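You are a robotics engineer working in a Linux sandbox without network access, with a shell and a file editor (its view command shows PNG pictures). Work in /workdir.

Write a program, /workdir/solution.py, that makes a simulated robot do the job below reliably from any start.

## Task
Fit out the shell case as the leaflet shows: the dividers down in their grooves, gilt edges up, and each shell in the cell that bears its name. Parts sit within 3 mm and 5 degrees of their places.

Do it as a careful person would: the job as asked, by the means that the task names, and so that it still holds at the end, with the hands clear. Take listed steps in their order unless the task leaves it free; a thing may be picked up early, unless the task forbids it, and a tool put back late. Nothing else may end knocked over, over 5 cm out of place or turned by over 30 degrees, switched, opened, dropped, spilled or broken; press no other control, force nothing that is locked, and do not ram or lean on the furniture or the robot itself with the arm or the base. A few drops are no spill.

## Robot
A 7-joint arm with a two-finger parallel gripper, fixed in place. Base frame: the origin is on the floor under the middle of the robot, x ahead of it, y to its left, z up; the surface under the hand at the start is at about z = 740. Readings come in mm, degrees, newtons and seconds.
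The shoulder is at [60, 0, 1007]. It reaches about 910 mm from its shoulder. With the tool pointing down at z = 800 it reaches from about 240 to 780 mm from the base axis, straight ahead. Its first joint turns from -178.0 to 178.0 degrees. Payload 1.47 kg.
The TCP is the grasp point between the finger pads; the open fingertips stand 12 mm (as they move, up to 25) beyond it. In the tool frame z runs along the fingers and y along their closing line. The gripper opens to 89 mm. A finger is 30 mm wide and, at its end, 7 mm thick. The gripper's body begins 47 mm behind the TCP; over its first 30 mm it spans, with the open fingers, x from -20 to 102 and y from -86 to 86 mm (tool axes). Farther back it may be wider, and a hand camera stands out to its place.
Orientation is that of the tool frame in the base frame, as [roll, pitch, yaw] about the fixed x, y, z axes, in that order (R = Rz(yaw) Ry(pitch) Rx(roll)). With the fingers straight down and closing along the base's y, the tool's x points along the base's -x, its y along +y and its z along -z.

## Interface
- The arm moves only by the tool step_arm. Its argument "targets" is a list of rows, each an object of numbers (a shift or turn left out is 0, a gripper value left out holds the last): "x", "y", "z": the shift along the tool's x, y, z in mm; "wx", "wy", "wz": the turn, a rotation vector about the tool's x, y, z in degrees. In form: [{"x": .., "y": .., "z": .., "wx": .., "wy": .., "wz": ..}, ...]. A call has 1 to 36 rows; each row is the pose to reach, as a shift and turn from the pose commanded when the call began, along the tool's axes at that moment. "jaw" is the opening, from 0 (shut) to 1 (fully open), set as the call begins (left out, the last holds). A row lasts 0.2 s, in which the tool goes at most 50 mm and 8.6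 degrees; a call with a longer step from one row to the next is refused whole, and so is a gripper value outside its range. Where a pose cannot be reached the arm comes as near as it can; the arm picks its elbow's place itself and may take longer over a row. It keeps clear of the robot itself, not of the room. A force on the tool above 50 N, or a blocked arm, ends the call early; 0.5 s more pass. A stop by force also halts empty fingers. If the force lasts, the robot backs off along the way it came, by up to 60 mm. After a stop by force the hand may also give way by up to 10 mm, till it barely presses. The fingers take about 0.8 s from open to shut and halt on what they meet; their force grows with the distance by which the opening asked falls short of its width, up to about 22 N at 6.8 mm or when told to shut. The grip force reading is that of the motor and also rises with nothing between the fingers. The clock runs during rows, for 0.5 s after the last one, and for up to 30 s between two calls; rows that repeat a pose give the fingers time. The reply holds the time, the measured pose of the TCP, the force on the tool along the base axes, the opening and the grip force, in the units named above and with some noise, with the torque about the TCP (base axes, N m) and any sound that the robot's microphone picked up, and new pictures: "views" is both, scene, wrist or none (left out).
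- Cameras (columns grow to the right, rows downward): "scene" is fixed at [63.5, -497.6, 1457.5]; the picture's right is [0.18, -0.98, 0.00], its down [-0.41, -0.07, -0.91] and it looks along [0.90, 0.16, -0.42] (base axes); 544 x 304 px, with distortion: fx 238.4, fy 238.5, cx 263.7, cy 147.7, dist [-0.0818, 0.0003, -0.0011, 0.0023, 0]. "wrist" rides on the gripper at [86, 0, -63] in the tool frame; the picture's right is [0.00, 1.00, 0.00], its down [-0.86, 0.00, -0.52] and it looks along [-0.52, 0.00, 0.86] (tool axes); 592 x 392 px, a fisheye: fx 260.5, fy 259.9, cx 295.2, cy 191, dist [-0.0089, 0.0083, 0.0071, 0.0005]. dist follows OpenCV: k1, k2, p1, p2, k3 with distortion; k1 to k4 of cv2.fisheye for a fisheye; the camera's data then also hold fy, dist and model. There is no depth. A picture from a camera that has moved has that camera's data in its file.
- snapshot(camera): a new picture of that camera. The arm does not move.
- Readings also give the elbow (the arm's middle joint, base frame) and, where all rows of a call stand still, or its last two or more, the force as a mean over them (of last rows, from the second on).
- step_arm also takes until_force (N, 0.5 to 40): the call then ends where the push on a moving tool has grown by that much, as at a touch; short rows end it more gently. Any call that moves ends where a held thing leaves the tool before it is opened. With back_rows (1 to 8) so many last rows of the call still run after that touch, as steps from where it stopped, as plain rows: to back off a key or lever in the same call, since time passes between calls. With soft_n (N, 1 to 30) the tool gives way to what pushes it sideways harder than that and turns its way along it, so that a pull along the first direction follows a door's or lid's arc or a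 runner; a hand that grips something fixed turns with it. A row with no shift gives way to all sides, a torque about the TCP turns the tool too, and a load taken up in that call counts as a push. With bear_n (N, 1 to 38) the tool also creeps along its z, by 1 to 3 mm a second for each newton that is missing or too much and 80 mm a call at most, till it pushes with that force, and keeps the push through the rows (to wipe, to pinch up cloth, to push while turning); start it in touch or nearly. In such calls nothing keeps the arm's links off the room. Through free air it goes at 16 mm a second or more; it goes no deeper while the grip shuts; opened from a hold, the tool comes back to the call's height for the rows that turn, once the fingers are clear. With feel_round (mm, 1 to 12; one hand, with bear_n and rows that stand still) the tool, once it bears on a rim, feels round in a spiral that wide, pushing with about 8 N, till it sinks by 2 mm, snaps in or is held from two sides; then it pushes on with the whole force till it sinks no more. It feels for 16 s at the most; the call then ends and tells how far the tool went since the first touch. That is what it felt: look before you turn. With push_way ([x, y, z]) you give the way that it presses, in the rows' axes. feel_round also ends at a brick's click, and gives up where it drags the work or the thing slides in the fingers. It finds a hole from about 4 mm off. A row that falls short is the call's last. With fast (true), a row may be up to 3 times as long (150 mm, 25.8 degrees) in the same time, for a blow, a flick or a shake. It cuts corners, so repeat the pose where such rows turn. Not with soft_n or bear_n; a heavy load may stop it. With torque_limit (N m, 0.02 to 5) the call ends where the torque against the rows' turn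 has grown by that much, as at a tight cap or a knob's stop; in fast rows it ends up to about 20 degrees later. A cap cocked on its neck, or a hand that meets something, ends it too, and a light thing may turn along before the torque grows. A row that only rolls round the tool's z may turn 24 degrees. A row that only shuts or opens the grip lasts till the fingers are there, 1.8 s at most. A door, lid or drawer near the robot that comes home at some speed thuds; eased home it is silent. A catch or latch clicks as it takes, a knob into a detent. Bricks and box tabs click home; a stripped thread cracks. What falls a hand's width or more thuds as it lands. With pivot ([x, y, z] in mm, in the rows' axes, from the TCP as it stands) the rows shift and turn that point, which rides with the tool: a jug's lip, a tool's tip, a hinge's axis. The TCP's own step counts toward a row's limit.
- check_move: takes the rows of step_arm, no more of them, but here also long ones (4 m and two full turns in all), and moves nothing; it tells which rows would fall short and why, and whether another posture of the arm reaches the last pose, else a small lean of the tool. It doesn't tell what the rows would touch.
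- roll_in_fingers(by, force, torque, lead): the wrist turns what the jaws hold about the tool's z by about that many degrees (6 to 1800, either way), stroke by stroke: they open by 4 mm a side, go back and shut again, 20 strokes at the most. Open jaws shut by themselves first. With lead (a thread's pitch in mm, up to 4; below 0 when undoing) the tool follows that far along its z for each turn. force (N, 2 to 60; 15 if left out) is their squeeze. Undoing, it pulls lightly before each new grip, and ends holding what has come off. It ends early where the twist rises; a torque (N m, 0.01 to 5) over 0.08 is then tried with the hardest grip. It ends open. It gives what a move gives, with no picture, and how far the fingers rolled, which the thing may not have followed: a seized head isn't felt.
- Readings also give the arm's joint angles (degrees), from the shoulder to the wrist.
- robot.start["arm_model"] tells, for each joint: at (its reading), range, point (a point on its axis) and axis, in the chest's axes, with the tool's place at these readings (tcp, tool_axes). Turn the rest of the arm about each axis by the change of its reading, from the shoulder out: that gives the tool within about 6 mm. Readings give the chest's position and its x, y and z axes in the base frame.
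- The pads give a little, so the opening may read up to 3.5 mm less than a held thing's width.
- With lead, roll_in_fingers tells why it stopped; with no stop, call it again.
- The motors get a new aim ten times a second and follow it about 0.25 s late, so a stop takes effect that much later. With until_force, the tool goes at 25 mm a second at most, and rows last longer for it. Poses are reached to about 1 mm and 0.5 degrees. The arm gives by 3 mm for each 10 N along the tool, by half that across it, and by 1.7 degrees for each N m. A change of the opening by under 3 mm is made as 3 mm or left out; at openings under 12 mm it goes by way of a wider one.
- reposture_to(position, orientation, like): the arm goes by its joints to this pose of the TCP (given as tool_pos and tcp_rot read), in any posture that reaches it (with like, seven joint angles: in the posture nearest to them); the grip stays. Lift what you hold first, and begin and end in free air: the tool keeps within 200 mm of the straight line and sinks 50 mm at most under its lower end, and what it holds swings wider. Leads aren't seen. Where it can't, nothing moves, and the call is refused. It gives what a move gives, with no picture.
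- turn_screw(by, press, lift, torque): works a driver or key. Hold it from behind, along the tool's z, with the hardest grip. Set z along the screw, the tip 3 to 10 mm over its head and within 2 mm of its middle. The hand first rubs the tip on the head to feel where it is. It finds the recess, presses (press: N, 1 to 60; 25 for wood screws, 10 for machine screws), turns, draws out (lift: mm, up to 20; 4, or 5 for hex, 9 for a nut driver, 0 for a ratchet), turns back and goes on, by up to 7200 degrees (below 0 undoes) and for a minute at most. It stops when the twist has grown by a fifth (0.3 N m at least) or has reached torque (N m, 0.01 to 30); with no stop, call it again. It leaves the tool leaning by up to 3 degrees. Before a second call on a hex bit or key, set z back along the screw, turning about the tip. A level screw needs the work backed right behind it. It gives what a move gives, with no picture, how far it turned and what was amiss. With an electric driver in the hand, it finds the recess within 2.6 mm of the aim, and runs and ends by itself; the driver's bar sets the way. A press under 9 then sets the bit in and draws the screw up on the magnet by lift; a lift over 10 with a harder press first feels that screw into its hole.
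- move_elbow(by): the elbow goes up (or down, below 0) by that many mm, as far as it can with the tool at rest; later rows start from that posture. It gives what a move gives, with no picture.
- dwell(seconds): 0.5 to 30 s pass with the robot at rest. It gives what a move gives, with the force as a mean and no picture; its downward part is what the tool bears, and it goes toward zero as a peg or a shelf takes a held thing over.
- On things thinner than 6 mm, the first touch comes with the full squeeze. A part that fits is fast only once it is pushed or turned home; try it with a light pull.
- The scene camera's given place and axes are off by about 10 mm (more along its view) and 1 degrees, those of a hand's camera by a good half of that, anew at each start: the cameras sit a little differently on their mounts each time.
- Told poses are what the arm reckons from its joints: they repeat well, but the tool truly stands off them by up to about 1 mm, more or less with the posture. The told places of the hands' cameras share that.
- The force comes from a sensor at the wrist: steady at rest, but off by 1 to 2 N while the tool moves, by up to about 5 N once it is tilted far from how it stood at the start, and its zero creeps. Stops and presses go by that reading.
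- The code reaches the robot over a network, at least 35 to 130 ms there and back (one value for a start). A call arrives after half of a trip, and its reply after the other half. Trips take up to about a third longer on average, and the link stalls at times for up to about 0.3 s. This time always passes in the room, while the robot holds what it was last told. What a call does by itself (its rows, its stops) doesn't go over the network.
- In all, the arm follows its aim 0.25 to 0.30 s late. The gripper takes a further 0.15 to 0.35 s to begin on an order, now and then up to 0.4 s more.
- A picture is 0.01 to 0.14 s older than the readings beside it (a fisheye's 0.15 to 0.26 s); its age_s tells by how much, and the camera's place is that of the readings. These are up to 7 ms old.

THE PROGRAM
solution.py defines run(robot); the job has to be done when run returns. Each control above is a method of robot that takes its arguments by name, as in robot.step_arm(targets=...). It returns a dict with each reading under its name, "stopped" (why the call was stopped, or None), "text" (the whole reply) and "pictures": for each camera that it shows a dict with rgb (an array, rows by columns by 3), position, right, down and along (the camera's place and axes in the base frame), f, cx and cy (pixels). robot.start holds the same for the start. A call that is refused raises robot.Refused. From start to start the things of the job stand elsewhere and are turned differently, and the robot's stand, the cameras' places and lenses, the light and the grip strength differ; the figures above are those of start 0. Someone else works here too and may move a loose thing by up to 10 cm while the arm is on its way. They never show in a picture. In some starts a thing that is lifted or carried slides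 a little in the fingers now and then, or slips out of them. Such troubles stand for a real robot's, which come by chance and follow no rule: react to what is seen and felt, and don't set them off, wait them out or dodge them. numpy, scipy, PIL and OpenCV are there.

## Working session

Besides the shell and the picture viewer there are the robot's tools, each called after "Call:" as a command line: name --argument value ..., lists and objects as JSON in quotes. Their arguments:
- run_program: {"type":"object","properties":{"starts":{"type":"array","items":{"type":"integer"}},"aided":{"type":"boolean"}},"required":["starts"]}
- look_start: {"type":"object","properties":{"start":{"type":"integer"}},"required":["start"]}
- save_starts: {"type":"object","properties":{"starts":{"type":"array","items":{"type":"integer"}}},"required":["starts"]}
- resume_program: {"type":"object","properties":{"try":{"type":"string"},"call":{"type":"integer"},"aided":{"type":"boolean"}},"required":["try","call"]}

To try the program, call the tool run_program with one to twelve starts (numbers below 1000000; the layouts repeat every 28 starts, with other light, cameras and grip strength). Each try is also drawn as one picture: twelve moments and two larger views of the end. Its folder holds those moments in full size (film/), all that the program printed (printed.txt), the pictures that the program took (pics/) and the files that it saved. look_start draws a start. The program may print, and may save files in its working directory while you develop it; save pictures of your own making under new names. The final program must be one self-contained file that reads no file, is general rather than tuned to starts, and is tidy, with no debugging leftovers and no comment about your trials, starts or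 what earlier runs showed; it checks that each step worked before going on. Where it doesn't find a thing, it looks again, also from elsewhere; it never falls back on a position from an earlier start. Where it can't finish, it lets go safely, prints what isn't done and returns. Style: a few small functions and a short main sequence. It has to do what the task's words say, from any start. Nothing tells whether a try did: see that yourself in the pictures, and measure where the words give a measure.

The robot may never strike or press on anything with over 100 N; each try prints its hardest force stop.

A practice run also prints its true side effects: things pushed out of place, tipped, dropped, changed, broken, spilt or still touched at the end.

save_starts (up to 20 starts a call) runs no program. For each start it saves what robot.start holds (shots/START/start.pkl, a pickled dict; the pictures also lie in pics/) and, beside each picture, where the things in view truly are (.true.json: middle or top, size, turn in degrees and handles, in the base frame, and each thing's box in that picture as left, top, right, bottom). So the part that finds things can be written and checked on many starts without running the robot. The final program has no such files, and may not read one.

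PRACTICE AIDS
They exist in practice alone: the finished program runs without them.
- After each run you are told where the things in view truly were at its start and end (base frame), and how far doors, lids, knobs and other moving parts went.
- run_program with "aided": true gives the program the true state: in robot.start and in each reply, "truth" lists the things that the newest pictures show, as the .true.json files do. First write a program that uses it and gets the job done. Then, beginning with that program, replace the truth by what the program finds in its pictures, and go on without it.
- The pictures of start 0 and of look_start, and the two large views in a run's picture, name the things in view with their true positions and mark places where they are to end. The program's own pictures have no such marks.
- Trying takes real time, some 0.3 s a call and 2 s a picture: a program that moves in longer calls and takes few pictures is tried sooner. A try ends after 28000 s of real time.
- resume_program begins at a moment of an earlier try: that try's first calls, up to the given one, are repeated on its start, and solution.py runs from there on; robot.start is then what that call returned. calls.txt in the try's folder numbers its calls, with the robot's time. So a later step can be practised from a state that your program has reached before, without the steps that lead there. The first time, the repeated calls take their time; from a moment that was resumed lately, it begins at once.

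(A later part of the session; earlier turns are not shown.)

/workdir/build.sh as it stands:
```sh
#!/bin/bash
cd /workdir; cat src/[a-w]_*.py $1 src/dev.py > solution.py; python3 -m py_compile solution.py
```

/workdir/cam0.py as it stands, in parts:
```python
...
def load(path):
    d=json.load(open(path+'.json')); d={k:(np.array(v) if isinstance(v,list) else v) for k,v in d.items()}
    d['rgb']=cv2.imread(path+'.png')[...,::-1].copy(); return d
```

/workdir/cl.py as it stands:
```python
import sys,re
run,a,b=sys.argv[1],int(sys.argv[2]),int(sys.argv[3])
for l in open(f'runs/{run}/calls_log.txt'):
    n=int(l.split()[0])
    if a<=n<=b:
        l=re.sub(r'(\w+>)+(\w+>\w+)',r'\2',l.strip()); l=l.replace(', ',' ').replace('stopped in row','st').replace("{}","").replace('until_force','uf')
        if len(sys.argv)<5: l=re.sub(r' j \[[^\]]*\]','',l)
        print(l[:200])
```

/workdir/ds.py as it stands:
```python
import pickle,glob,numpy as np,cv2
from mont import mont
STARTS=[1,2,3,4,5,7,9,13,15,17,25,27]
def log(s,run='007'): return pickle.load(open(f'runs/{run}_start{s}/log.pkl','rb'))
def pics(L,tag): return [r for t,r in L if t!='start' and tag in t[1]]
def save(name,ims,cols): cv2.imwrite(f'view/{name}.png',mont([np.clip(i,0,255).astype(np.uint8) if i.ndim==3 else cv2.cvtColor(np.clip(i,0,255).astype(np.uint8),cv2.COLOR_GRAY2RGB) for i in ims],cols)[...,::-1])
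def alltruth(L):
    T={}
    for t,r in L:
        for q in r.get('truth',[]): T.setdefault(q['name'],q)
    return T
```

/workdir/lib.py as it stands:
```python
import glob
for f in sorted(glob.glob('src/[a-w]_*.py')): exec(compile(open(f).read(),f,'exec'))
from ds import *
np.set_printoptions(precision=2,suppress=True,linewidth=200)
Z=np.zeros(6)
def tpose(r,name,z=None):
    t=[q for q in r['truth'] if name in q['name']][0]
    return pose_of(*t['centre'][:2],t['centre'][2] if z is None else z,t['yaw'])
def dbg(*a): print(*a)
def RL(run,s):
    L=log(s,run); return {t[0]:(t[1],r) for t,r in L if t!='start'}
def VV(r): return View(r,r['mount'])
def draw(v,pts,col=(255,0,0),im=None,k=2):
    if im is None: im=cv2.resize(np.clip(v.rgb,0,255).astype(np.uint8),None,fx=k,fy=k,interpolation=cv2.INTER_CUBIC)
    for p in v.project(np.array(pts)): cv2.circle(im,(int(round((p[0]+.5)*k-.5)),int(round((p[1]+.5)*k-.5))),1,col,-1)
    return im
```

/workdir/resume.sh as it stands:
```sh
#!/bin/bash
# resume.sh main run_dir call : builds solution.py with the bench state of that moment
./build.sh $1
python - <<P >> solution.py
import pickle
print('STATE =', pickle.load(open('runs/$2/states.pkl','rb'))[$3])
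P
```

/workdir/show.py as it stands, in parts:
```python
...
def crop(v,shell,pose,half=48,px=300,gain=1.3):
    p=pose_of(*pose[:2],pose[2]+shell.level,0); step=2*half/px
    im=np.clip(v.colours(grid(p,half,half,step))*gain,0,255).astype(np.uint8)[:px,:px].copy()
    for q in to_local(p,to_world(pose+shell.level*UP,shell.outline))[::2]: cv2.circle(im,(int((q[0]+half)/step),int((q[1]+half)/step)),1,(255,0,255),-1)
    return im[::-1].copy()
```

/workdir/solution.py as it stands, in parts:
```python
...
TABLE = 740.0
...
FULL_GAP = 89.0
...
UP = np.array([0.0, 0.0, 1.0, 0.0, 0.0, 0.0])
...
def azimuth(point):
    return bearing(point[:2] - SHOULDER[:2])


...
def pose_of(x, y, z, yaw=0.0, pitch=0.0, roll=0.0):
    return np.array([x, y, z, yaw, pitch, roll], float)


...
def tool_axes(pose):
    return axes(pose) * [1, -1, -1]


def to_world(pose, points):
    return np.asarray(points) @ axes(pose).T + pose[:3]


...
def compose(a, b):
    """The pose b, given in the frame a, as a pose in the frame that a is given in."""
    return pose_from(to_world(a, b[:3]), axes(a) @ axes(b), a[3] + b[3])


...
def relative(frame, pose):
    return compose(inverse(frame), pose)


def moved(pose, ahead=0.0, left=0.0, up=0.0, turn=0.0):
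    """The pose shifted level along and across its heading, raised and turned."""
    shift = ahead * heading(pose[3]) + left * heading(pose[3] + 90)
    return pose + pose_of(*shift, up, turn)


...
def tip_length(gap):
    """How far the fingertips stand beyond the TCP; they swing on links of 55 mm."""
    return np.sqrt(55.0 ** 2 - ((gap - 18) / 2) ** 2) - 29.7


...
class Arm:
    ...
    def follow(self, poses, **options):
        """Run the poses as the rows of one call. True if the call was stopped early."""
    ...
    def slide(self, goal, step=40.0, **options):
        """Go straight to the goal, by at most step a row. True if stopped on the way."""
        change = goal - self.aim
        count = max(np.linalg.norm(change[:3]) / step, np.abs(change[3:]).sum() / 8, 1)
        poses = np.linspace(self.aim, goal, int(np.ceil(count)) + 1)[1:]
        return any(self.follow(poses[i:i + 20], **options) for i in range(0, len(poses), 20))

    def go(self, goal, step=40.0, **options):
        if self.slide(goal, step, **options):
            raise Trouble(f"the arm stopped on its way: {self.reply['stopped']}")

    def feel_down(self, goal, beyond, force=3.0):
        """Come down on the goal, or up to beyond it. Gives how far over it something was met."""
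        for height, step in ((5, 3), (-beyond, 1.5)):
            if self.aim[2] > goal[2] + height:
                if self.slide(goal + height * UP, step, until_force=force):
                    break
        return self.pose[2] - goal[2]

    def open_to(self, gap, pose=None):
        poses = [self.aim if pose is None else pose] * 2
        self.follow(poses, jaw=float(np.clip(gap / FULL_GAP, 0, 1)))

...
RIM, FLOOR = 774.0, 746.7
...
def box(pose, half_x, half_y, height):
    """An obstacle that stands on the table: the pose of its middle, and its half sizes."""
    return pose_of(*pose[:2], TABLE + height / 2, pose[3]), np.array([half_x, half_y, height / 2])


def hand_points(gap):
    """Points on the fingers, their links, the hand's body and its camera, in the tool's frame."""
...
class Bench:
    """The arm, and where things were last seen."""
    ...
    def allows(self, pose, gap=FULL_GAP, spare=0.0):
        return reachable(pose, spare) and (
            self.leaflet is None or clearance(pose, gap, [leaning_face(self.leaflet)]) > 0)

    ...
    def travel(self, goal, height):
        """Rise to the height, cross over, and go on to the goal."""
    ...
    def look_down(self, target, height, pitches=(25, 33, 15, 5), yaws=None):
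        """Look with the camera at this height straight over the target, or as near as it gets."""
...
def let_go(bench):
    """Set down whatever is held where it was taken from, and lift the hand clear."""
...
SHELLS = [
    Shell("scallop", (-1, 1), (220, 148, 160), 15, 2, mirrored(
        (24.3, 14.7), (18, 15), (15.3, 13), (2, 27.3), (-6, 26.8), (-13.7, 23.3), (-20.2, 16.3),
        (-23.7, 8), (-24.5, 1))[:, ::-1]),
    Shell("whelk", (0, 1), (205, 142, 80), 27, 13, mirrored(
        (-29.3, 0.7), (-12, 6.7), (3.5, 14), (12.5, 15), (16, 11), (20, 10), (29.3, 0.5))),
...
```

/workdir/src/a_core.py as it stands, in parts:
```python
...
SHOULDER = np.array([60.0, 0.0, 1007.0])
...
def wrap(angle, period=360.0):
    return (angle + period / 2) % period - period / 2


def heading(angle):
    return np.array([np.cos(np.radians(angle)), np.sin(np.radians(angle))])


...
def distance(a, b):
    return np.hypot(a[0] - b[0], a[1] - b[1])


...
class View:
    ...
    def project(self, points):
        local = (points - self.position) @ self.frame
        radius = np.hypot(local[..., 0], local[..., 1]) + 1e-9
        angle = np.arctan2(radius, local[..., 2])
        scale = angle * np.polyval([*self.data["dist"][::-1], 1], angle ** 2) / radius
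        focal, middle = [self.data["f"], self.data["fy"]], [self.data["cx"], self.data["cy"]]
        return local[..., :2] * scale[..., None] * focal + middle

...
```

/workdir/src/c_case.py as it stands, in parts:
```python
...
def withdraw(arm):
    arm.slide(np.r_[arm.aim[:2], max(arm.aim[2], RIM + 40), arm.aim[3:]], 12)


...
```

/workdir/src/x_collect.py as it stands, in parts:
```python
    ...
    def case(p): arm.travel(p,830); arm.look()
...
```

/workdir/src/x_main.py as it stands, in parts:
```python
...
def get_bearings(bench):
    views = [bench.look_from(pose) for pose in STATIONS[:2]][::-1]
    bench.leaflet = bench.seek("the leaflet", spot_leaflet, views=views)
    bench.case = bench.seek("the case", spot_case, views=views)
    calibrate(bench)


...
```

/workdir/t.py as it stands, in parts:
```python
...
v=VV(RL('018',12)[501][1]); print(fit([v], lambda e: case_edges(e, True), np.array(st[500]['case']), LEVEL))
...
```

```bash
cd /workdir && for f in $(grep -l "held thing left" runs/018*/calls_log.txt); do r=$(echo $f | cut -d/ -f2); for n in $(grep "held thing left" $f | cut -d' ' -f1); do echo "== $r $n"; python cl.py $r $((n-3)) $n | sed -E 's/ e \[[^]]*\] F \[[^]]*\] \[[^]]*\]//' | cut -c1-130; done; done 2>&1 | head -60; python - <<'P'
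import json,glob
d=json.load(open('shots/0/pics/000_scene.true.json'))
for t in d['things'][5:]: print(t['name'],t['size'],t['foot_top_z'])
from PIL import Image
ims=[Image.open(f'runs/018_start0/film/{n}.png') for n in ('06_382s','07_582s','09_794s')]
print(ims[0].size)
W,H=ims[0].size
out=Image.new('RGB',(1500,420))
for i,im in enumerate(ims): out.paste(im.crop((0,int(H*.48),int(W*.35),H)).resize((500,420),Image.BICUBIC),(i*500,0))
out.save('view/hand.png')
P
```

```text
== 018_start0 154
151 227.3 fetch_divider>grip_divider [517.0 461.8 779.0 -0.8 20.1 -0.1] g 27.6 0.2 {'uf': 5}
152 228.7 close_on>open_to [516.9 461.7 779.4 -0.8 20.1 -0.1] g 6.0 21.0 {'jaw': 0.0}
153 229.8 attempt>fit_divider [516.7 461.6 794.2 -0.8 20.0 -0.1] g 6.0 21.5 
154 231.2 attempt>fit_divider [516.3 461.3 829.2 -0.8 20.1 -0.1] g 0.0 17.9  st 3: the held thing left the tool; the commande
== 018_start1 760
757 1195.0 place_shell>draw_shell [640.6 82.6 782.2 -97.4 0.2 0.2] g 31.6 10.4 
758 1196.4 draw_shell>open_to [641.1 82.8 781.4 -97.4 -0.1 0.0] g 33.3 6.1 {'jaw': 0.3831460674157304}
759 1197.3 draw_shell>come_free [641.2 82.8 781.4 -97.4 -0.2 0.0] g 33.3 5.9 
760 1198.3 come_free>withdraw [639.2 82.5 802.1 -97.4 -0.1 -0.2] g 34.4 0.2  st 3: the held thing left the tool; the commande
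== 018_start10 253
250 395.7 draw_shell>travel [624.7 335.4 813.0 36.5 -0.0 0.1] g 40.0 0.1 
251 396.6 draw_shell>travel [625.1 335.0 801.0 36.5 0.1 0.1] g 40.0 0.2 
252 401.0 place_shell>draw_shell [625.2 335.0 776.5 36.5 -0.0 0.1] g 40.0 0.0 {'uf': 2.5} st 19: the force on the tool changed by 
253 402.8 draw_shell>open_to [624.9 334.9 775.3 36.5 -0.1 0.0] g 45.5 0.1 {'jaw': 0.4049842888971383} st 2: the held thing left th
== 018_start10 573
570 948.0 draw_shell>travel [620.9 331.7 813.2 -36.5 0.2 -0.0] g 42.9 0.0 
571 948.9 draw_shell>travel [620.9 331.2 801.7 -36.3 0.2 0.1] g 42.9 0.1 
572 953.4 place_shell>draw_shell [621.4 332.1 776.4 -36.3 0.2 0.1] g 42.9 0.4 {'uf': 2.5} st 19: the force on the tool changed by 
573 955.9 draw_shell>open_to [621.1 331.5 778.0 -36.3 0.3 -0.1] g 39.5 1.0 {'jaw': 0.43486746253519853} st 2: the held thing left 
== 018_start10 586
583 975.2 draw_shell>travel [615.9 333.2 814.7 -2.7 0.3 -0.1] g 42.9 0.0 
584 976.1 draw_shell>travel [616.1 332.8 802.3 -2.7 0.4 -0.1] g 42.9 0.1 
585 980.6 place_shell>draw_shell [616.1 332.6 777.2 -3.2 0.3 -0.2] g 42.9 0.2 {'uf': 2.5} st 19: the force on the tool changed by 
586 982.9 draw_shell>open_to [616.4 333.1 779.1 -3.2 -0.0 0.0] g 38.5 1.2 {'jaw': 0.43089355160662} st 2: the held thing left the 
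== 018_start10 688
685 1115.4 draw_shell>travel [615.3 331.5 813.7 -22.4 -0.3 -0.2] g 41.6 0.0 
686 1116.3 draw_shell>travel [615.4 332.1 801.6 -22.2 -0.2 -0.2] g 41.6 0.1 
687 1120.7 place_shell>draw_shell [614.8 332.6 776.9 -22.2 -0.2 -0.2] g 42.1 0.9 {'uf': 2.5} st 19: the force on the tool changed 
688 1122.7 draw_shell>open_to [615.1 331.8 776.9 -22.3 -0.1 0.1] g 46.3 0.1 {'jaw': 0.4209511278118005} st 2: the held thing left 
== 018_start12 429
426 648.6 draw_shell>travel [577.1 101.3 814.3 -109.4 -0.0 -0.1] g 23.0 0.1 
427 649.5 draw_shell>travel [577.7 101.5 804.2 -109.2 -0.0 0.0] g 23.0 0.1 
428 652.2 place_shell>draw_shell [577.7 101.4 790.6 -109.2 -0.0 -0.1] g 23.7 0.7 {'uf': 2.5} st 11: the force on the tool changed 
429 654.7 draw_shell>open_to [578.5 101.5 794.6 -109.1 0.1 0.3] g 14.1 8.9 {'jaw': 0.22340751303466316} st 2: the held thing left 
== 018_start12 430
427 649.5 draw_shell>travel [577.7 101.5 804.2 -109.2 -0.0 0.0] g 23.0 0.1 
428 652.2 place_shell>draw_shell [577.7 101.4 790.6 -109.2 -0.0 -0.1] g 23.7 0.7 {'uf': 2.5} st 11: the force on the tool changed 
429 654.7 draw_shell>open_to [578.5 101.5 794.6 -109.1 0.1 0.3] g 14.1 8.9 {'jaw': 0.22340751303466316} st 2: the held thing left 
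430 655.4 place_shell>draw_shell [577.6 101.1 792.9 -108.2 0.1 0.4] g 20.5 0.7  st 2: the held thing left the tool; the commande
== 018_start12 443
440 674.1 draw_shell>travel [578.5 100.9 805.3 -109.2 0.2 0.2] g 24.0 0.1 
441 677.3 place_shell>draw_shell [578.5 101.6 790.1 -109.1 0.2 0.2] g 24.0 0.7 {'uf': 2.5} st 13: the force on the tool changed by
442 678.9 draw_shell>open_to [579.3 102.2 790.4 -109.1 0.2 0.2] g 23.7 0.1 {'jaw': 0.22340751303466316}
443 681.1 place_shell>draw_shell [577.2 101.3 791.5 -102.8 0.1 0.7] g 21.8 3.2  st 7: the held thing left the tool; the commande
== 018_start12 455
452 699.0 draw_shell>travel [578.8 101.8 815.4 -108.8 0.1 0.3] g 24.0 0.0 
453 699.8 draw_shell>travel [579.3 101.1 805.1 -108.7 0.1 0.3] g 24.0 0.0 
454 702.8 place_shell>draw_shell [579.4 102.2 790.9 -108.7 0.1 0.3] g 24.0 0.3 {'uf': 2.5} st 12: the force on the tool changed by
455 705.2 draw_shell>open_to [579.6 102.2 792.9 -108.9 0.1 0.3] g 18.2 4.6 {'jaw': 0.22340751303466316} st 2: the held thing left 
== 018_start12 505
502 783.3 look_from>travel [560.9 27.5 850.5 -11.2 0.3 0.0] g 42.2 23.8 
503 785.2 look_from>travel [447.8 102.6 886.7 14.7 14.9 0.1] g 42.2 23.9 
504 786.2 look_from>look [448.3 102.5 886.6 14.7 14.8 0.1] g 42.2 24.3 
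505 788.7 let_go>travel [729.4 196.4 850.5 -32.9 -0.1 -0.2] g 34.9 0.1  st 8: the held thing left the tool; the commande
== 018_start12 536
533 835.4 lay_in_cell>look [560.7 27.9 812.7 -11.4 -0.2 0.0] g 43.2 25.1 
534 836.3 look_from>travel [561.0 27.2 850.8 -11.4 -0.1 0.0] g 43.2 25.4 
535 838.2 look_from>travel [447.2 103.2 887.6 14.8 15.2 -0.0] g 42.9 24.8 
536 838.7 look_from>look [447.8 102.5 887.4 14.8 15.2 -0.0] g 32.0 0.0  st 1: the held thing left the tool; the commande
small scallop shell [55.0, 49.0, 15.0] [740.0, 755.0]
small whelk shell [58.0, 28.0, 27.0] [740.0, 767.0]
small cockle shell [44.0, 48.0, 19.0] [740.0, 759.0]
small cowrie shell [49.0, 32.0, 20.0] [740.0, 760.0]
small red starfish [52.0, 54.0, 14.0] [740.0, 754.0]
small moon snail shell [40.0, 40.0, 21.0] [740.0, 761.0]
small turret shell [64.0, 19.0, 18.0] [740.0, 758.0]
small urchin shell [42.0, 42.0, 22.0] [740.0, 762.0]
small olive shell [51.0, 20.0, 20.0] [740.0, 760.0]
divider block [170.0, 190.0, 15.0] [740.0, 755.0]
(640, 400)
```

View /workdir/view/hand.png

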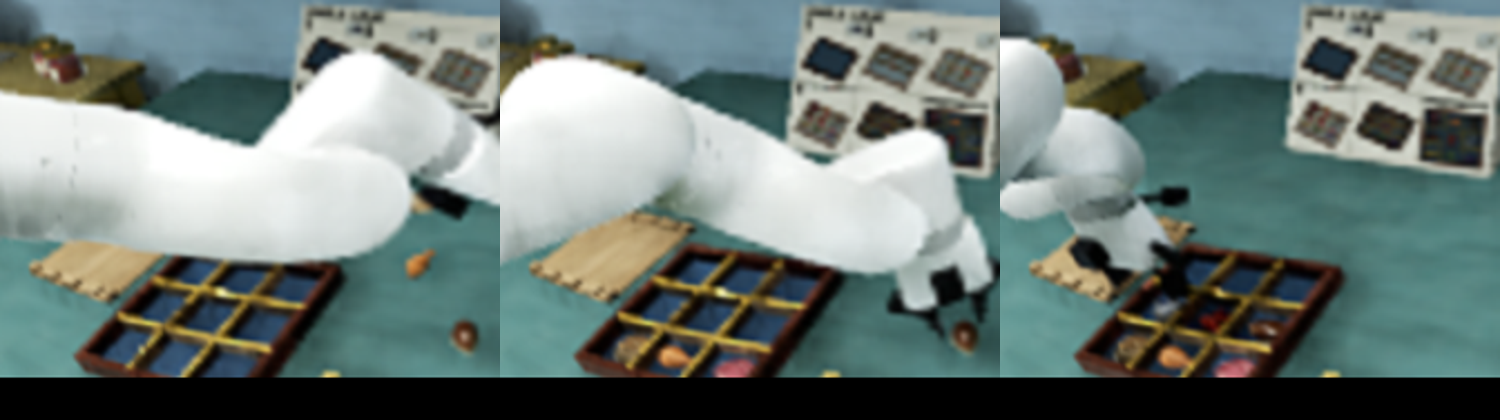

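```bash
cd /workdir && sed -n '/^5[6-9][0-9]\|^6[0-2][0-9]/p' runs/018_start5/dbg.txt | cut -c1-150; cat > src/x_flip.py <<'E'

def truth(arm, name):
    t = [q for q in arm.reply['truth'] if name in q['name']]
    return t[0] if t else None

def show(bench, name, near):
    bench.arm.open_to(FULL_GAP)
    bench.look_down(near, 170)
    t = truth(bench.arm, name)
    print('  truth', t['centre'], t['size'], t['yaw'], t['tilt'], t['foot_top_z'])
    return t

def about(centre, yaw, pitch, gap, depth=6):
    return compose(pose_of(*centre, yaw, pitch), pose_of(0, 0, tip_length(gap) - depth))

def flip(bench, shell, t, press, p1=-30, p2=55, roll=16):
    arm = bench.arm
    width = max(t['size'][:2])
    up = t['tilt'] > 90
    centre = np.r_[t['centre'][:2], TABLE + (shell.height - shell.level if up else shell.level + 6)]
    for yaw in azimuth(centre) + np.array([90, -90, 60, -60, 120, -120]):
        a, b = about(centre, yaw, p1, width), about(np.r_[centre[:2], TABLE + width / 2], yaw, p2, width)
        if all(bench.allows(p + h * UP) for p in np.linspace(a, b, 6) for h in (0, 40)): break
    table = [box(pose_of(*centre), 400, 400, 0.01)]
    low = lambda p: (to_world(p, hand_points(width))[:, 2].min() - TABLE).round(1)
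    print('yaw', yaw - azimuth(centre), 'low', low(a), low(b))
    a = a + max(1.5 - low(a), 0) * UP
    arm.open_to(width + 10)
    bench.travel(a + 40 * UP, RIM + 60)
    arm.slide(a, 3, until_force=3)
    arm.open_to(width - 9)
    print(' grip', arm.gap, arm.reply['grip_force'], arm.pose - a)
    arm.go(a + 20 * UP, 10)
    arm.go(b + 12 * UP)
    rest = arm.force
    h = arm.feel_down(b, 6)
    print(' met', h, arm.force - rest)
    way = (np.array([0, 0, -1.0]) @ tool_axes(arm.aim)).tolist()
    start = arm.aim
    arm.follow([start] * 5, bear_n=press, push_way=way)
    print(' pressed', arm.pose - start, arm.force - rest, arm.reply['ft_torque'], arm.reply['stopped'])
    start = arm.aim = arm.pose
    arm.follow([moved(start, -d) for d in np.linspace(0, roll, 12)], bear_n=press, push_way=way, views='wrist')
    print(' rolled', relative(start * [1, 1, 1, 1, 0, 0], arm.pose), arm.force - rest, arm.reply['ft_torque'], arm.gap, arm.reply['stopped'])
    t = truth(arm, shell.name); print('  held', t and (t['centre'], t['tilt'], t['foot_top_z']))
    arm.aim = arm.pose
    arm.open_to(width + 8)
    arm.go(arm.aim + 50 * UP)

def run(robot):
    bench = Bench(robot); arm = bench.arm
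    shell = [s for s in SHELLS if 'moon' in s.name][0]
    let_go(bench)
    t = show(bench, 'moon', arm.pose)
    for press in (10, 15, 6):
        flip(bench, shell, t, press)
        t = show(bench, 'moon', pose_of(*t['centre']))
        if t['tilt'] < 10: break
E
./resume.sh src/x_flip.py 018_start5 587; tail -1 solution.py | cut -c1-900
```

```text
565  see moon snail 0.02 0.0 [ 558.6   37.2  740.  1014.2]
587  see moon snail 0.78 1.0 [460.1 117.9 740.  199.6]
587  restage moon snail
600   took moon snail turn 36.0 pitch 0 w 39.7 open 49.7 gap 38.9 ground -0.1 [-0.4, 0.2, 0.6]
611  see moon snail 0.72 1.0 [532.7  85.8 740.  916.4]
618   took moon snail turn 90.0 pitch 0 w 39.8 open 49.8 gap 38.3 ground -0.1 [-0.3, 0.1, 0.3]
624   laid case [-0.9 -0.4 -0. ] drop 0.0 met 1.2 [-0.4, -0.2, 0.9] 38.3
STATE = {'case': [494.925, 273.393, 774.0, 179.858, -0.0, 0.0], 'leaflet': [784.0, 271.0, 740.0, 0.0, 0.0, 0.0], 'rack': [431.81, 449.778, 774.0, 176.348, 0.0, 0.0], 'taken_at': [554.37, 23.129, 766.557, -12.753, 0.0, 0.0], 'rack_turn': 0, 'divided': True, 'rack_middle': [435.694, 521.397, 774.0, 176.471, 0.0, 0.0], 'mount': [93.266, 3.246, 63.016, -89.83, 0.385, 148.928], 'shells': {'scallop': [575.878, 206.969, 746.7, 542.596, 0.0, 0.0], 'whelk': [494.486, 207.03, 746.7, 179.82, 0.0, 0.0], 'cockle': [413.777, 208.46, 746.7, 539.445, 0.0, 0.0], 'cowrie': [575.619, 276.644, 746.7, 539.613, 0.0, 0.0], 'starfish': [491.49, 285.598, 746.7, 6216.849, 0.0, 0.0], 'moon snail': [460.0, 110.0, 740.0, 0.0, 0.0, 0.0], 'turret': [703.0, 98.0, 740.0, 0.0, 0.0, 0.0], 'urchin': [562.0, -166.0, 740.0, 0.0, 0.0, 0.0], 'olive': [439.0, 86.0, 740.0, 0.0, 0.0, 0.0]}}
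```

Call:
resume_program --try "018_start5" --call 587 --aided true

```text
start 5: the program crashed; ended at 957 s after 41 calls; force stops 0; side effects: none; picture: runs/022_start5/film.png
truly, at the start (base frame, mm): shell case middle [495.0, 272.0, 757.0], turned -180.0 degrees; long divider middle [440.0, 593.0, 760.0], turned -3.0 degrees; long divider middle [437.0, 545.0, 760.0], turned -3.0 degrees; short divider middle [435.0, 498.0, 760.0], turned -3.0 degrees; short divider middle [432.0, 450.0, 760.0], turned -3.0 degrees; small scallop shell middle [470.0, -87.0, 747.0], turned -52.0 degrees; small whelk shell middle [678.0, 197.0, 753.0], turned -118.0 degrees; small cockle shell middle [643.0, 48.0, 750.0], turned 84.0 degrees; small cowrie shell middle [383.0, 10.0, 750.0], turned -73.0 degrees; small red starfish middle [750.0, -18.0, 747.0], turned 170.0 degrees; small moon snail shell middle [555.0, 23.0, 750.0], turned 80.0 degrees; small turret shell middle [703.0, 98.0, 749.0], turned 86.0 degrees; small urchin shell middle [566.0, -166.0, 751.0], turned 41.0 degrees; small olive shell middle [441.0, 87.0, 750.0], turned -111.0 degrees; divider block middle [436.0, 522.0, 747.0], turned -3.0 degrees; shell case leaflet middle [888.0, 267.0, 873.0], turned -90.0 degrees
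truly, at the end (base frame, mm): shell case middle [495.0, 273.0, 757.0], turned -180.0 degrees; long divider middle [495.0, 239.0, 760.0], turned -180.0 degrees; long divider middle [495.0, 308.0, 760.0], turned 0.0 degrees; short divider middle [455.0, 273.0, 760.0], turned 90.0 degrees; short divider middle [536.0, 273.0, 760.0], turned 90.0 degrees; small scallop shell middle [576.0, 208.0, 753.0], turned -177.0 degrees; small whelk shell middle [494.0, 207.0, 759.0], turned 180.0 degrees; small cockle shell middle [414.0, 209.0, 756.0], turned -180.0 degrees; small cowrie shell middle [576.0, 277.0, 756.0], turned -179.0 degrees; small red starfish middle [490.0, 283.0, 766.0], turned 172.0 degrees; small moon snail shell middle [441.0, 134.0, 750.0], turned -171.0 degrees; small turret shell middle [703.0, 98.0, 749.0], turned 86.0 degrees; small urchin shell middle [566.0, -166.0, 751.0], turned 41.0 degrees; small olive shell middle [434.0, 62.0, 750.0], turned -104.0 degrees; divider block middle [436.0, 522.0, 747.0], turned -3.0 degrees
  truth [458.0, 118.0, 750.0] [40.0, 40.0, 21.0] -171.0 158 [731.0, 769.0]
yaw 90.0 low 2.3 4.3
 grip 39.3 24.5 [ 0.3  0.3 -0.2  0.3  0.   0.1]
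 met 1.2673476317640961 [-0.2  0.   0.4]
 pressed [ 1.1  0.1 -0.2  0.8  0.3 -0.4] [-1.8 -0.5 11.2] [0.24, 0.22, 0.11] None
 rolled [-11.1  -0.4  -0.4  -0.4  55.9  -0.2] [-1.3  5.1 10. ] [0.43, 0.22, 0.1] 39.3 None
  held ([459.0, 112.0, 761.0], 80, [737.0, 785.0])
  truth [450.0, 126.0, 750.0] [40.0, 40.0, 21.0] -172.0 159 [733.0, 767.0]
yaw 90.0 low 2.3 4.3
 grip 38.9 24.3 [ 1.2 -2.5 -2.3 -0.  -0.5  0.2]
 met -3.232652368235904 [ 0.2 -0.1  0.4]
 pressed [ 0.5 -1.5 -0.6  0.5  0.  -0.6] [-2.1 -0.7 17.3] [0.31, 0.27, 0.11] None
 rolled [-9.6  0.1 -0.1 -0.  55.7 -0.1] [-2.8  7.5 17.3] [0.53, 0.31, 0.12] 38.9 None
  held ([450.0, 118.0, 760.0], 88, [736.0, 784.0])
Traceback (most recent call last):
  File "solution.py", line 1376, in run
    _run(Spy(robot))
    ~~~~^^^^^^^^^^^^
  File "solution.py", line 1326, in run
    flip(bench, shell, t, press)
    ~~~~^^^^^^^^^^^^^^^^^^^^^^^^
  File "solution.py", line 1318, in flip
    arm.go(arm.aim + 50 * UP)
    ~~~~~~^^^^^^^^^^^^^^^^^^^
  File "solution.py", line 256, in go
    raise Trouble(f"the arm stopped on its way: {self.reply['stopped']}")
<run_path>.Trouble: the arm stopped on its way: None
```

```bash
cd /workdir && python cl.py 022_start5 38 41 j; python - <<'P'
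import re
s=open('src/x_flip.py').read()
s=s.replace("""    way = (np""","""    arm.follow([arm.aim] * 2, views='wrist'); t = truth(arm, shell.name); print('  stood', t and (t['centre'], t['tilt']))
    g = arm.gap
    arm.open_to(g + loose); print(' loose', loose, arm.gap, arm.reply['grip_force'])
    arm.follow([arm.aim] * 3); print(' loose', loose, arm.gap, arm.reply['grip_force'])
    way = (np""").replace("def flip(bench, shell, t, press,","def flip(bench, shell, t, press, loose,")
s=s.replace("""    for press in (10, 15, 6):
        flip(bench, shell, t, press)""","""    for press, loose in ((8, -1.5), (8, 0), (8, 0.5), (25, -9)):
        flip(bench, shell, t, press, loose)""").replace("    arm.go(arm.aim + 50 * UP)","    arm.slide(arm.aim + 50 * UP)")
s=s.replace("        if t['tilt'] < 10: break\n","").replace("roll=16","roll=22")
open('src/x_flip.py','w').write(s)
P
./resume.sh src/x_flip.py 018_start5 587
```

```text
38 950.3 flip [455.1 110.3 766.6 108.4 55.0 -0.6] e [0.5 -1.5 -0.6 0.5] F [-1.3 -0.9 16.0] [0.31 0.27 0.11] g 38.9 23.9 j [-69 59 62 127 -4 49 -114] {'bear_n': 15 'push_way': [-0.8191520442889917 0.0 
39 953.3 flip [458.0 101.2 766.5 108.4 55.7 -0.1] e [-2.2 6.1 -0.1 -0.0] F [-2.0 7.3 16.0] [0.53 0.31 0.12] g 38.9 24.4 j [-69 60 62 125 -4 51 -115] {'bear_n': 15 'push_way': [-0.8191520442889917 0.0 
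40 955.5 flip>open_to [458.4 100.5 767.0 108.4 55.7 -0.1] e [0.4 -0.7 0.5 0.0] F [1.1 -0.3 -1.4] [0.18 0.16 0.12] g 48.5 0.1 j [-70 60 62 125 -4 52 -115] {'jaw': 0.5393258426966292}
41 956.5 flip [459.6 95.0 809.6 107.9 54.5 -0.1] e [1.6 -6.2 -6.9 -0.5] F [1.0 -0.3 -1.3] [0.16 0.14 0.09] g 48.5 0.0 j [-74 55 68 127 -1 54 -113] 
```

Call:
resume_program --try "018_start5" --call 587 --aided true

```text
start 5: the program ran to its end; ended at 1054 s after 99 calls; force stops 0; side effects: none; picture: runs/023_start5/film.png
truly, at the start (base frame, mm): shell case middle [495.0, 272.0, 757.0], turned -180.0 degrees; long divider middle [440.0, 593.0, 760.0], turned -3.0 degrees; long divider middle [437.0, 545.0, 760.0], turned -3.0 degrees; short divider middle [435.0, 498.0, 760.0], turned -3.0 degrees; short divider middle [432.0, 450.0, 760.0], turned -3.0 degrees; small scallop shell middle [470.0, -87.0, 747.0], turned -52.0 degrees; small whelk shell middle [678.0, 197.0, 753.0], turned -118.0 degrees; small cockle shell middle [643.0, 48.0, 750.0], turned 84.0 degrees; small cowrie shell middle [383.0, 10.0, 750.0], turned -73.0 degrees; small red starfish middle [750.0, -18.0, 747.0], turned 170.0 degrees; small moon snail shell middle [555.0, 23.0, 750.0], turned 80.0 degrees; small turret shell middle [703.0, 98.0, 749.0], turned 86.0 degrees; small urchin shell middle [566.0, -166.0, 751.0], turned 41.0 degrees; small olive shell middle [441.0, 87.0, 750.0], turned -111.0 degrees; divider block middle [436.0, 522.0, 747.0], turned -3.0 degrees; shell case leaflet middle [888.0, 267.0, 873.0], turned -90.0 degrees
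truly, at the end (base frame, mm): shell case middle [495.0, 273.0, 757.0], turned -180.0 degrees; long divider middle [495.0, 239.0, 760.0], turned -180.0 degrees; long divider middle [495.0, 308.0, 760.0], turned 0.0 degrees; short divider middle [455.0, 273.0, 760.0], turned 90.0 degrees; short divider middle [536.0, 273.0, 760.0], turned 90.0 degrees; small scallop shell middle [576.0, 208.0, 753.0], turned -177.0 degrees; small whelk shell middle [494.0, 207.0, 759.0], turned 180.0 degrees; small cockle shell middle [414.0, 209.0, 756.0], turned -180.0 degrees; small cowrie shell middle [576.0, 277.0, 756.0], turned -179.0 degrees; small red starfish middle [490.0, 283.0, 766.0], turned 172.0 degrees; small moon snail shell middle [439.0, 137.0, 750.0], turned 166.0 degrees; small turret shell middle [703.0, 98.0, 749.0], turned 86.0 degrees; small urchin shell middle [566.0, -166.0, 751.0], turned 41.0 degrees; small olive shell middle [426.0, 56.0, 750.0], turned -108.0 degrees; divider block middle [436.0, 522.0, 747.0], turned -3.0 degrees
  truth [458.0, 118.0, 750.0] [40.0, 40.0, 21.0] -171.0 158 [731.0, 769.0]
yaw 90.0 low 2.3 4.3
 grip 39.3 24.3 [ 0.6  0.2  0.2 -0.   0.  -0.1]
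 met 1.3673476317640052 [-0.5 -0.5  1.2]
  stood ([454.0, 122.0, 761.0], 84)
 loose -1.5 37.6 0.0
 loose -1.5 37.6 0.0
 pressed [ 1.   0.7 -5.5  0.2  0.3 -0.1] [-1.3  0.3 10.9] [0.24, 0.3, 0.07] None
 rolled [-18.    0.5   0.    0.1  55.7  -0. ] [-0.9  5.2  8.5] [0.35, 0.29, 0.01] 37.6 None
  held ([449.0, 136.0, 750.0], 159, [733.0, 767.0])
  truth [449.0, 136.0, 750.0] [40.0, 40.0, 21.0] -167.0 159 [733.0, 767.0]
yaw 90.0 low 2.3 4.3
 grip 30.7 0.0 [ 0.1 -2.4 17.4 -0.2 -0.6 -0. ]
 met 9.167347631764073 [-0.1  0.2 -0.2]
  stood ([447.0, 139.0, 752.0], 147)
 loose 0 30.7 0.1
 loose 0 30.7 0.0
 pressed [  0.5  -1.6 -13.1   0.1   0.1  -0.1] [-0.3 -0.3  2.9] [0.18, 0.2, 0.11] None
 rolled [-17.2   0.5  -0.1   0.2  55.8  -0.1] [-2.3  5.  10.8] [0.42, 0.34, 0.03] 30.7 None
  held ([447.0, 132.0, 754.0], 126, [727.0, 781.0])
  truth [440.0, 134.0, 750.0] [40.0, 40.0, 21.0] -153.0 158 [731.0, 769.0]
yaw 90.0 low 2.3 4.3
 grip 30.7 0.2 [-0.1  0.3 17.8 -0.1  0.2 -0.1]
 met 10.767347631764096 [ 0.6 -0.4  0.4]
  stood ([442.0, 134.0, 750.0], 157)
 loose 0.5 30.7 0.8
 loose 0.5 30.7 0.2
 pressed [ 0.1  0.5 -8.6  0.3  0.2 -0.4] [ 0.4 -0.3 -0.4] [0.17, 0.14, 0.1] None
 rolled [-17.9  -0.1  -6.3  -0.2  55.9  -0.1] [-1.6  4.3  7.8] [0.37, 0.29, 0.13] 30.7 None
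  held ([439.0, 131.0, 754.0], 124, [726.0, 781.0])
  truth [430.0, 132.0, 750.0] [40.0, 40.0, 21.0] -147.0 158 [731.0, 769.0]
yaw 90.0 low 2.3 4.3
 grip 31.7 0.4 [ 1.  -1.3 11.4  0.1 -0.5 -0.4]
 met 10.467347631764028 [ 0.5 -0.5  1. ]
  stood ([433.0, 130.0, 750.0], 156)
 loose -9 24.4 2.9
 loose -9 26.1 3.1
 pressed [ 7.6 -1.3 -0.7  2.2  0.1 -2.7] [ 0.6 -0.5  2. ] [0.21, 0.07, 0.06] stopped in row 5: the held thing left the tool; the commanded pose is now the measured one
 rolled [-19.   -0.1  -6.1   1.2  56.1  -3.1] [-4.4  0.5 22.8] [0.51, 0.2, 0.22] 23.8 None
  held ([445.0, 118.0, 756.0], 110, [730.0, 783.0])
  truth [439.0, 137.0, 750.0] [40.0, 40.0, 21.0] 166.0 159 [733.0, 767.0]
```

```bash
cd /workdir && cat > src/x_flip.py <<'E'

def truth(arm, name):
    t = [q for q in arm.reply['truth'] if name in q['name']]
    return t[0] if t else None

def show(bench, name, near):
    bench.arm.open_to(FULL_GAP)
    bench.look_down(near, 170)
    t = truth(bench.arm, name)
    print('  truth', t['centre'], t['yaw'], t['tilt'])
    return t

def peek(arm, shell, what):
    arm.follow([arm.aim] * 2, views='wrist'); t = truth(arm, shell.name); print('  ' + what, t and (t['centre'], t['tilt']), arm.gap, arm.reply['grip_force'])

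def about(centre, yaw, pitch, gap, depth=6):
    return compose(pose_of(*centre, yaw, pitch), pose_of(0, 0, tip_length(gap) - depth))

def flip(bench, shell, t, press, under, spot, p1=-30, p2=55, roll=22):
    arm = bench.arm
    width = max(t['size'][:2])
    up = t['tilt'] > 90
    centre = np.r_[t['centre'][:2], TABLE + (shell.height - shell.level if up else shell.level + 6)]
    yaw = azimuth(spot) - 70
    a, b = about(centre, yaw, p1, width), about(np.r_[spot, TABLE + width / 2], yaw, p2, width)
    low = lambda p: (to_world(p, hand_points(width))[:, 2].min() - TABLE).round(1)
    a = a + max(1.5 - low(a), 0) * UP
    arm.open_to(width + 10)
    bench.travel(a + 40 * UP, RIM + 60)
    arm.slide(a, 3, until_force=3)
    arm.open_to(width - under)
    print('press', press, 'under', under, 'grip', arm.gap, arm.reply['grip_force'], (arm.pose - a)[:3])
    arm.slide(a + 40 * UP, 10)
    arm.slide(b + 25 * UP)
    rest = arm.force
    h = arm.feel_down(b, 6)
    peek(arm, shell, 'stood')
    way = (np.array([0, 0, -1.0]) @ tool_axes(arm.aim)).tolist()
    start = arm.aim
    arm.follow([start] * 5, bear_n=press, push_way=way)
    print('  pressed', (arm.pose - start)[:3], arm.force - rest, arm.reply['stopped'])
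    start = arm.aim = arm.pose
    arm.follow([moved(start, -d) for d in np.linspace(0, roll, 12)], bear_n=press, push_way=way)
    print('  rolled', relative(start * [1, 1, 1, 1, 0, 0], arm.pose)[:3], arm.force - rest, arm.reply['stopped'])
    arm.aim = arm.pose
    peek(arm, shell, 'held')
    arm.open_to(width + 8)
    arm.slide(arm.aim + 50 * UP)

def run(robot):
    bench = Bench(robot); arm = bench.arm
    shell = [s for s in SHELLS if 'moon' in s.name][0]
    let_go(bench)
    t = show(bench, 'moon', arm.pose)
    for press, under in ((6, 1.5), (10, 2.5), (14, 4), (24, 9), (32, 9)):
        flip(bench, shell, t, press, under, np.array([570., -40]))
        t = show(bench, 'moon', pose_of(570, -40, 0))
E
./resume.sh src/x_flip.py 018_start5 587
```

```text
(no output)
```

Call:
resume_program --try "018_start5" --call 587 --aided true

```text
start 5: the program ran to its end; ended at 1097 s after 121 calls; force stops 0; side effects: none; picture: runs/024_start5/film.png
truly, at the start (base frame, mm): shell case middle [495.0, 272.0, 757.0], turned -180.0 degrees; long divider middle [440.0, 593.0, 760.0], turned -3.0 degrees; long divider middle [437.0, 545.0, 760.0], turned -3.0 degrees; short divider middle [435.0, 498.0, 760.0], turned -3.0 degrees; short divider middle [432.0, 450.0, 760.0], turned -3.0 degrees; small scallop shell middle [470.0, -87.0, 747.0], turned -52.0 degrees; small whelk shell middle [678.0, 197.0, 753.0], turned -118.0 degrees; small cockle shell middle [643.0, 48.0, 750.0], turned 84.0 degrees; small cowrie shell middle [383.0, 10.0, 750.0], turned -73.0 degrees; small red starfish middle [750.0, -18.0, 747.0], turned 170.0 degrees; small moon snail shell middle [555.0, 23.0, 750.0], turned 80.0 degrees; small turret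 shell middle [703.0, 98.0, 749.0], turned 86.0 degrees; small urchin shell middle [566.0, -166.0, 751.0], turned 41.0 degrees; small olive shell middle [441.0, 87.0, 750.0], turned -111.0 degrees; divider block middle [436.0, 522.0, 747.0], turned -3.0 degrees; shell case leaflet middle [888.0, 267.0, 873.0], turned -90.0 degrees
truly, at the end (base frame, mm): shell case middle [495.0, 273.0, 757.0], turned -180.0 degrees; long divider middle [495.0, 239.0, 760.0], turned -180.0 degrees; long divider middle [495.0, 308.0, 760.0], turned 0.0 degrees; short divider middle [455.0, 273.0, 760.0], turned 90.0 degrees; short divider middle [536.0, 273.0, 760.0], turned 90.0 degrees; small scallop shell middle [576.0, 208.0, 753.0], turned -177.0 degrees; small whelk shell middle [494.0, 207.0, 759.0], turned 180.0 degrees; small cockle shell middle [414.0, 209.0, 756.0], turned -180.0 degrees; small cowrie shell middle [576.0, 277.0, 756.0], turned -179.0 degrees; small red starfish middle [490.0, 283.0, 766.0], turned 172.0 degrees; small moon snail shell middle [575.0, -68.0, 750.0], turned 111.0 degrees; small turret shell middle [703.0, 98.0, 749.0], turned 86.0 degrees; small urchin shell middle [566.0, -166.0, 751.0], turned 41.0 degrees; small olive shell middle [434.0, 71.0, 750.0], turned -104.0 degrees; teal mug middle [894.0, -236.0, 786.0], turned -110.0 degrees
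  truth [458.0, 118.0, 750.0] -171.0 158
press 6 under 1.5 grip 39.3 0.4 [ 0.4 -0.2  0.4]
  stood ([574.0, -63.0, 750.0], 159) 38.9 0.0
  pressed [ 0.5 -0.1 -0. ] [-1.4  0.1  4.9] None
  rolled [-20.   -0.1  -0.2] [ 0.2 -2.6  4.5] None
  held ([574.0, -63.0, 750.0], 159) 38.9 0.6
  truth [574.0, -63.0, 750.0] 175.0 159
press 10 under 2.5 grip 39.3 24.4 [-0.3  1.4 -1. ]
  stood ([569.0, -44.0, 758.0], 102) 39.3 24.3
  pressed [ 0.2  0.7 -0.3] [-0.7 -0.2  8.3] None
  rolled [-17.6  -0.2  -0.1] [ 0.8 -4.9  9.9] None
  held ([564.0, -27.0, 759.0], 91) 39.3 23.8
  truth [565.0, -52.0, 750.0] 153.0 159
press 14 under 4 grip 39.6 18.4 [-0.1 -0.2  0.8]
  stood ([569.0, -47.0, 757.0], 109) 39.3 18.2
  pressed [ 0.8 -1.9 -0.9] [-1.8 -1.6 11.3] None
  rolled [-19.3   1.7  -1.4] [ 3.2 -4.2 11.2] None
  held ([567.0, -30.0, 762.0], 68) 39.3 17.9
  truth [560.0, -67.0, 750.0] 113.0 159
press 24 under 9 grip 39.3 24.0 [0.2 0.1 0.6]
  stood ([572.0, -45.0, 756.0], 116) 39.3 25.2
  pressed [ 1.5  0.6 -0.8] [-3.8  2.  21.8] None
  rolled [-11.3  -1.2  -0.6] [  4.8 -12.1  23. ] None
  held ([568.0, -34.0, 758.0], 99) 39.3 24.2
  truth [578.0, -66.0, 750.0] 119.0 159
press 32 under 9 grip 39.6 24.5 [-0.6 -0.1  0.1]
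  stood ([571.0, -45.0, 756.0], 116) 39.6 24.5
  pressed [ 0.9  0.6 -1.5] [-7.7  3.1 29.9] None
  rolled [-5.2 -0.1 -0.3] [  5.6 -15.7  30.6] None
  held ([570.0, -39.0, 757.0], 105) 39.6 24.2
  truth [575.0, -68.0, 750.0] 111.0 159
```

```bash
cd /workdir && python - <<'P'
from lib import *
L=RL('024',5)
ims=[]
for k,(st,r) in L.items():
    t=[q for q in r['truth'] if 'moon' in q['name']]
    if not t: continue
    t=t[0]; v=VV(r); p=v.project(np.array(t['centre'])); 
    d=np.linalg.norm(np.array(t['centre'])-v.position); h=int(260*34/d)
    im=np.clip(v.rgb,0,255).astype(np.uint8)
    c=cv2.resize(cv2.getRectSubPix(im,(2*h,2*h),tuple(map(float,p))),(240,240),interpolation=cv2.INTER_CUBIC)
    cv2.putText(c,f"{k} {st[-1]} {t['tilt']}",(4,16),0,.5,(255,255,0),1); ims.append(c)
save('flip',ims[:15],5)
P
```

```text
(no output)
```

View /workdir/view/flip.png

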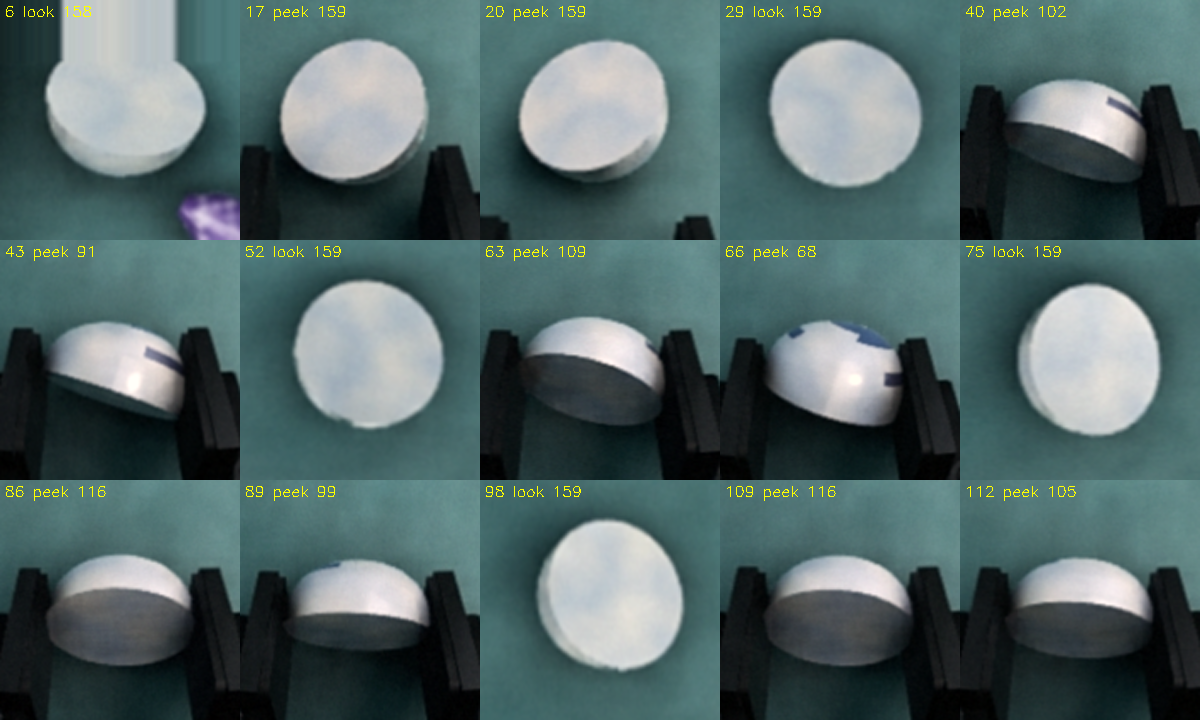

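```bash
cd /workdir && cat > src/x_tumble.py <<'E'

def truth(arm, name):
    t = [q for q in arm.reply['truth'] if name in q['name']]
    return t[0] if t else None

def about(centre, yaw, pitch, gap, depth=6):
    return compose(pose_of(*centre, yaw, pitch), pose_of(0, 0, tip_length(gap) - depth))

def run(robot):
    bench = Bench(robot); arm = bench.arm
    T = {q['name']: q for q in robot.start['truth']}
    get_bearings(bench)
    rng = np.random.default_rng(0)
    for shell in SHELLS:
        t = [v for k, v in T.items() if shell.name in k][0]; out = []
        home = np.array([540., -90])
        for i in range(6):
            try:
                c = np.array(t['centre']); width = t['size'][1]
                up = t['tilt'] > 100
                c[2] = TABLE + (shell.height - shell.level if up else max(shell.level, 5))
                yaw = azimuth(c) + wrap(t['yaw'] - azimuth(c), 180)
                p1 = -25 * (i % 3 == 2) * (not up)
                a = about(c, yaw, p1 if distance(c, SHOULDER) < 680 else 30, width)
                a = a + max(0.3 - (to_world(a, hand_points(width))[:, 2].min() - TABLE), 0) * UP
                arm.open_to(width + 14)
                bench.travel(a + 40 * UP, RIM + 40)
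                arm.slide(a, 3, until_force=3)
                arm.open_to(width - 9)
                if arm.holding:
                    b = about(np.r_[home, TABLE + 55], azimuth(home) + 60, a[4] + (0, 45, 80)[i % 3] * (1 if a[4] < 5 else 0), width)
                    bench.travel(b, b[2])
                    way = heading(rng.uniform(0, 360))
                    arm.follow([b + pose_of(*way * 25 * k, 0) for k in (1, 2, 3)], jaw=(width + 10) / 89)
                    near = pose_of(*home, 0)
                else: near = pose_of(*c); withdraw(arm)
                arm.open_to(FULL_GAP)
                bench.look_down(near, 260); t = truth(arm, shell.name)
                bench.look_down(pose_of(*t['centre']), 170); t = truth(arm, shell.name)
                out.append((i, t['tilt'], round(distance(t['centre'], near)), arm.robot.n))
            except (Trouble, TypeError) as e: out.append(str(e)[:30]); break
        print(shell.name, out)
        if t:
            try:
                c = np.array(t['centre']); c[2] = TABLE + 8; width = t['size'][1]
                a = about(c, azimuth(c) + wrap(t['yaw'] - azimuth(c), 180), 0, width)
                arm.open_to(width + 14); bench.travel(a + 40 * UP, RIM + 40); arm.slide(a, 3, until_force=3); arm.open_to(width - 9)
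                k = SHELLS.index(shell); case = pose_of(*T['shell case']['centre'], T['shell case']['yaw'])
                b = np.r_[moved(case, (k % 3 - 1) * 75, (k // 3 - 1) * 62)[:2], a[2] + 30, case[3] + wrap(a[3] - case[3], 180), 0, 0]
                bench.travel(b, RIM + 45); arm.open_to(width + 5); withdraw(arm)
            except Trouble as e: print(e)
E
./build.sh src/x_tumble.py
```

```text
(no output)
```

Call:
run_program --starts '[0]' --aided true

```text
start 0: the program crashed; ended at 0 s after 0 calls; force stops 0; side effects: none; picture: runs/025_start0/film.png
truly, at the start (base frame, mm): shell case middle [447.0, 204.0, 757.0], turned 93.0 degrees; long divider middle [521.0, 558.0, 760.0], turned -1.0 degrees; long divider middle [520.0, 510.0, 760.0], turned -1.0 degrees; short divider middle [520.0, 462.0, 760.0], turned -1.0 degrees; short divider middle [519.0, 414.0, 760.0], turned -1.0 degrees; small scallop shell middle [843.0, -110.0, 747.0], turned -37.0 degrees; small whelk shell middle [611.0, -14.0, 753.0], turned 163.0 degrees; small cockle shell middle [741.0, 58.0, 750.0], turned 2.0 degrees; small cowrie shell middle [509.0, -132.0, 750.0], turned -141.0 degrees; small red starfish middle [691.0, 239.0, 747.0], turned -73.0 degrees; small moon snail shell middle [670.0, -237.0, 750.0], turned 87.0 degrees; small turret shell middle [395.0, -1.0, 749.0], turned 177.0 degrees; small urchin shell middle [503.0, -210.0, 751.0], turned -119.0 degrees; small olive shell middle [399.0, -79.0, 750.0], turned 17.0 degrees; divider block middle [520.0, 486.0, 747.0], turned -1.0 degrees
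truly, at the end (base frame, mm): shell case middle [447.0, 204.0, 757.0], turned 93.0 degrees; long divider middle [521.0, 558.0, 760.0], turned -1.0 degrees; long divider middle [520.0, 510.0, 760.0], turned -1.0 degrees; short divider middle [520.0, 462.0, 760.0], turned -1.0 degrees; short divider middle [519.0, 414.0, 760.0], turned -1.0 degrees; small scallop shell middle [843.0, -110.0, 747.0], turned -37.0 degrees; small whelk shell middle [611.0, -14.0, 753.0], turned 163.0 degrees; small cockle shell middle [741.0, 58.0, 750.0], turned 2.0 degrees; small cowrie shell middle [509.0, -132.0, 750.0], turned -141.0 degrees; small red starfish middle [691.0, 239.0, 747.0], turned -73.0 degrees; small moon snail shell middle [670.0, -237.0, 750.0], turned 87.0 degrees; small turret shell middle [395.0, -1.0, 749.0], turned 177.0 degrees; small urchin shell middle [503.0, -210.0, 751.0], turned -119.0 degrees; small olive shell middle [399.0, -79.0, 750.0], turned 17.0 degrees; divider block middle [520.0, 486.0, 747.0], turned -1.0 degrees
Traceback (most recent call last):
  File "solution.py", line 1369, in run
    _run(Spy(robot))
    ~~~~^^^^^^^^^^^^
  File "solution.py", line 1282, in run
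    get_bearings(bench)
    ^^^^^^^^^^^^
NameError: name 'get_bearings' is not defined
```

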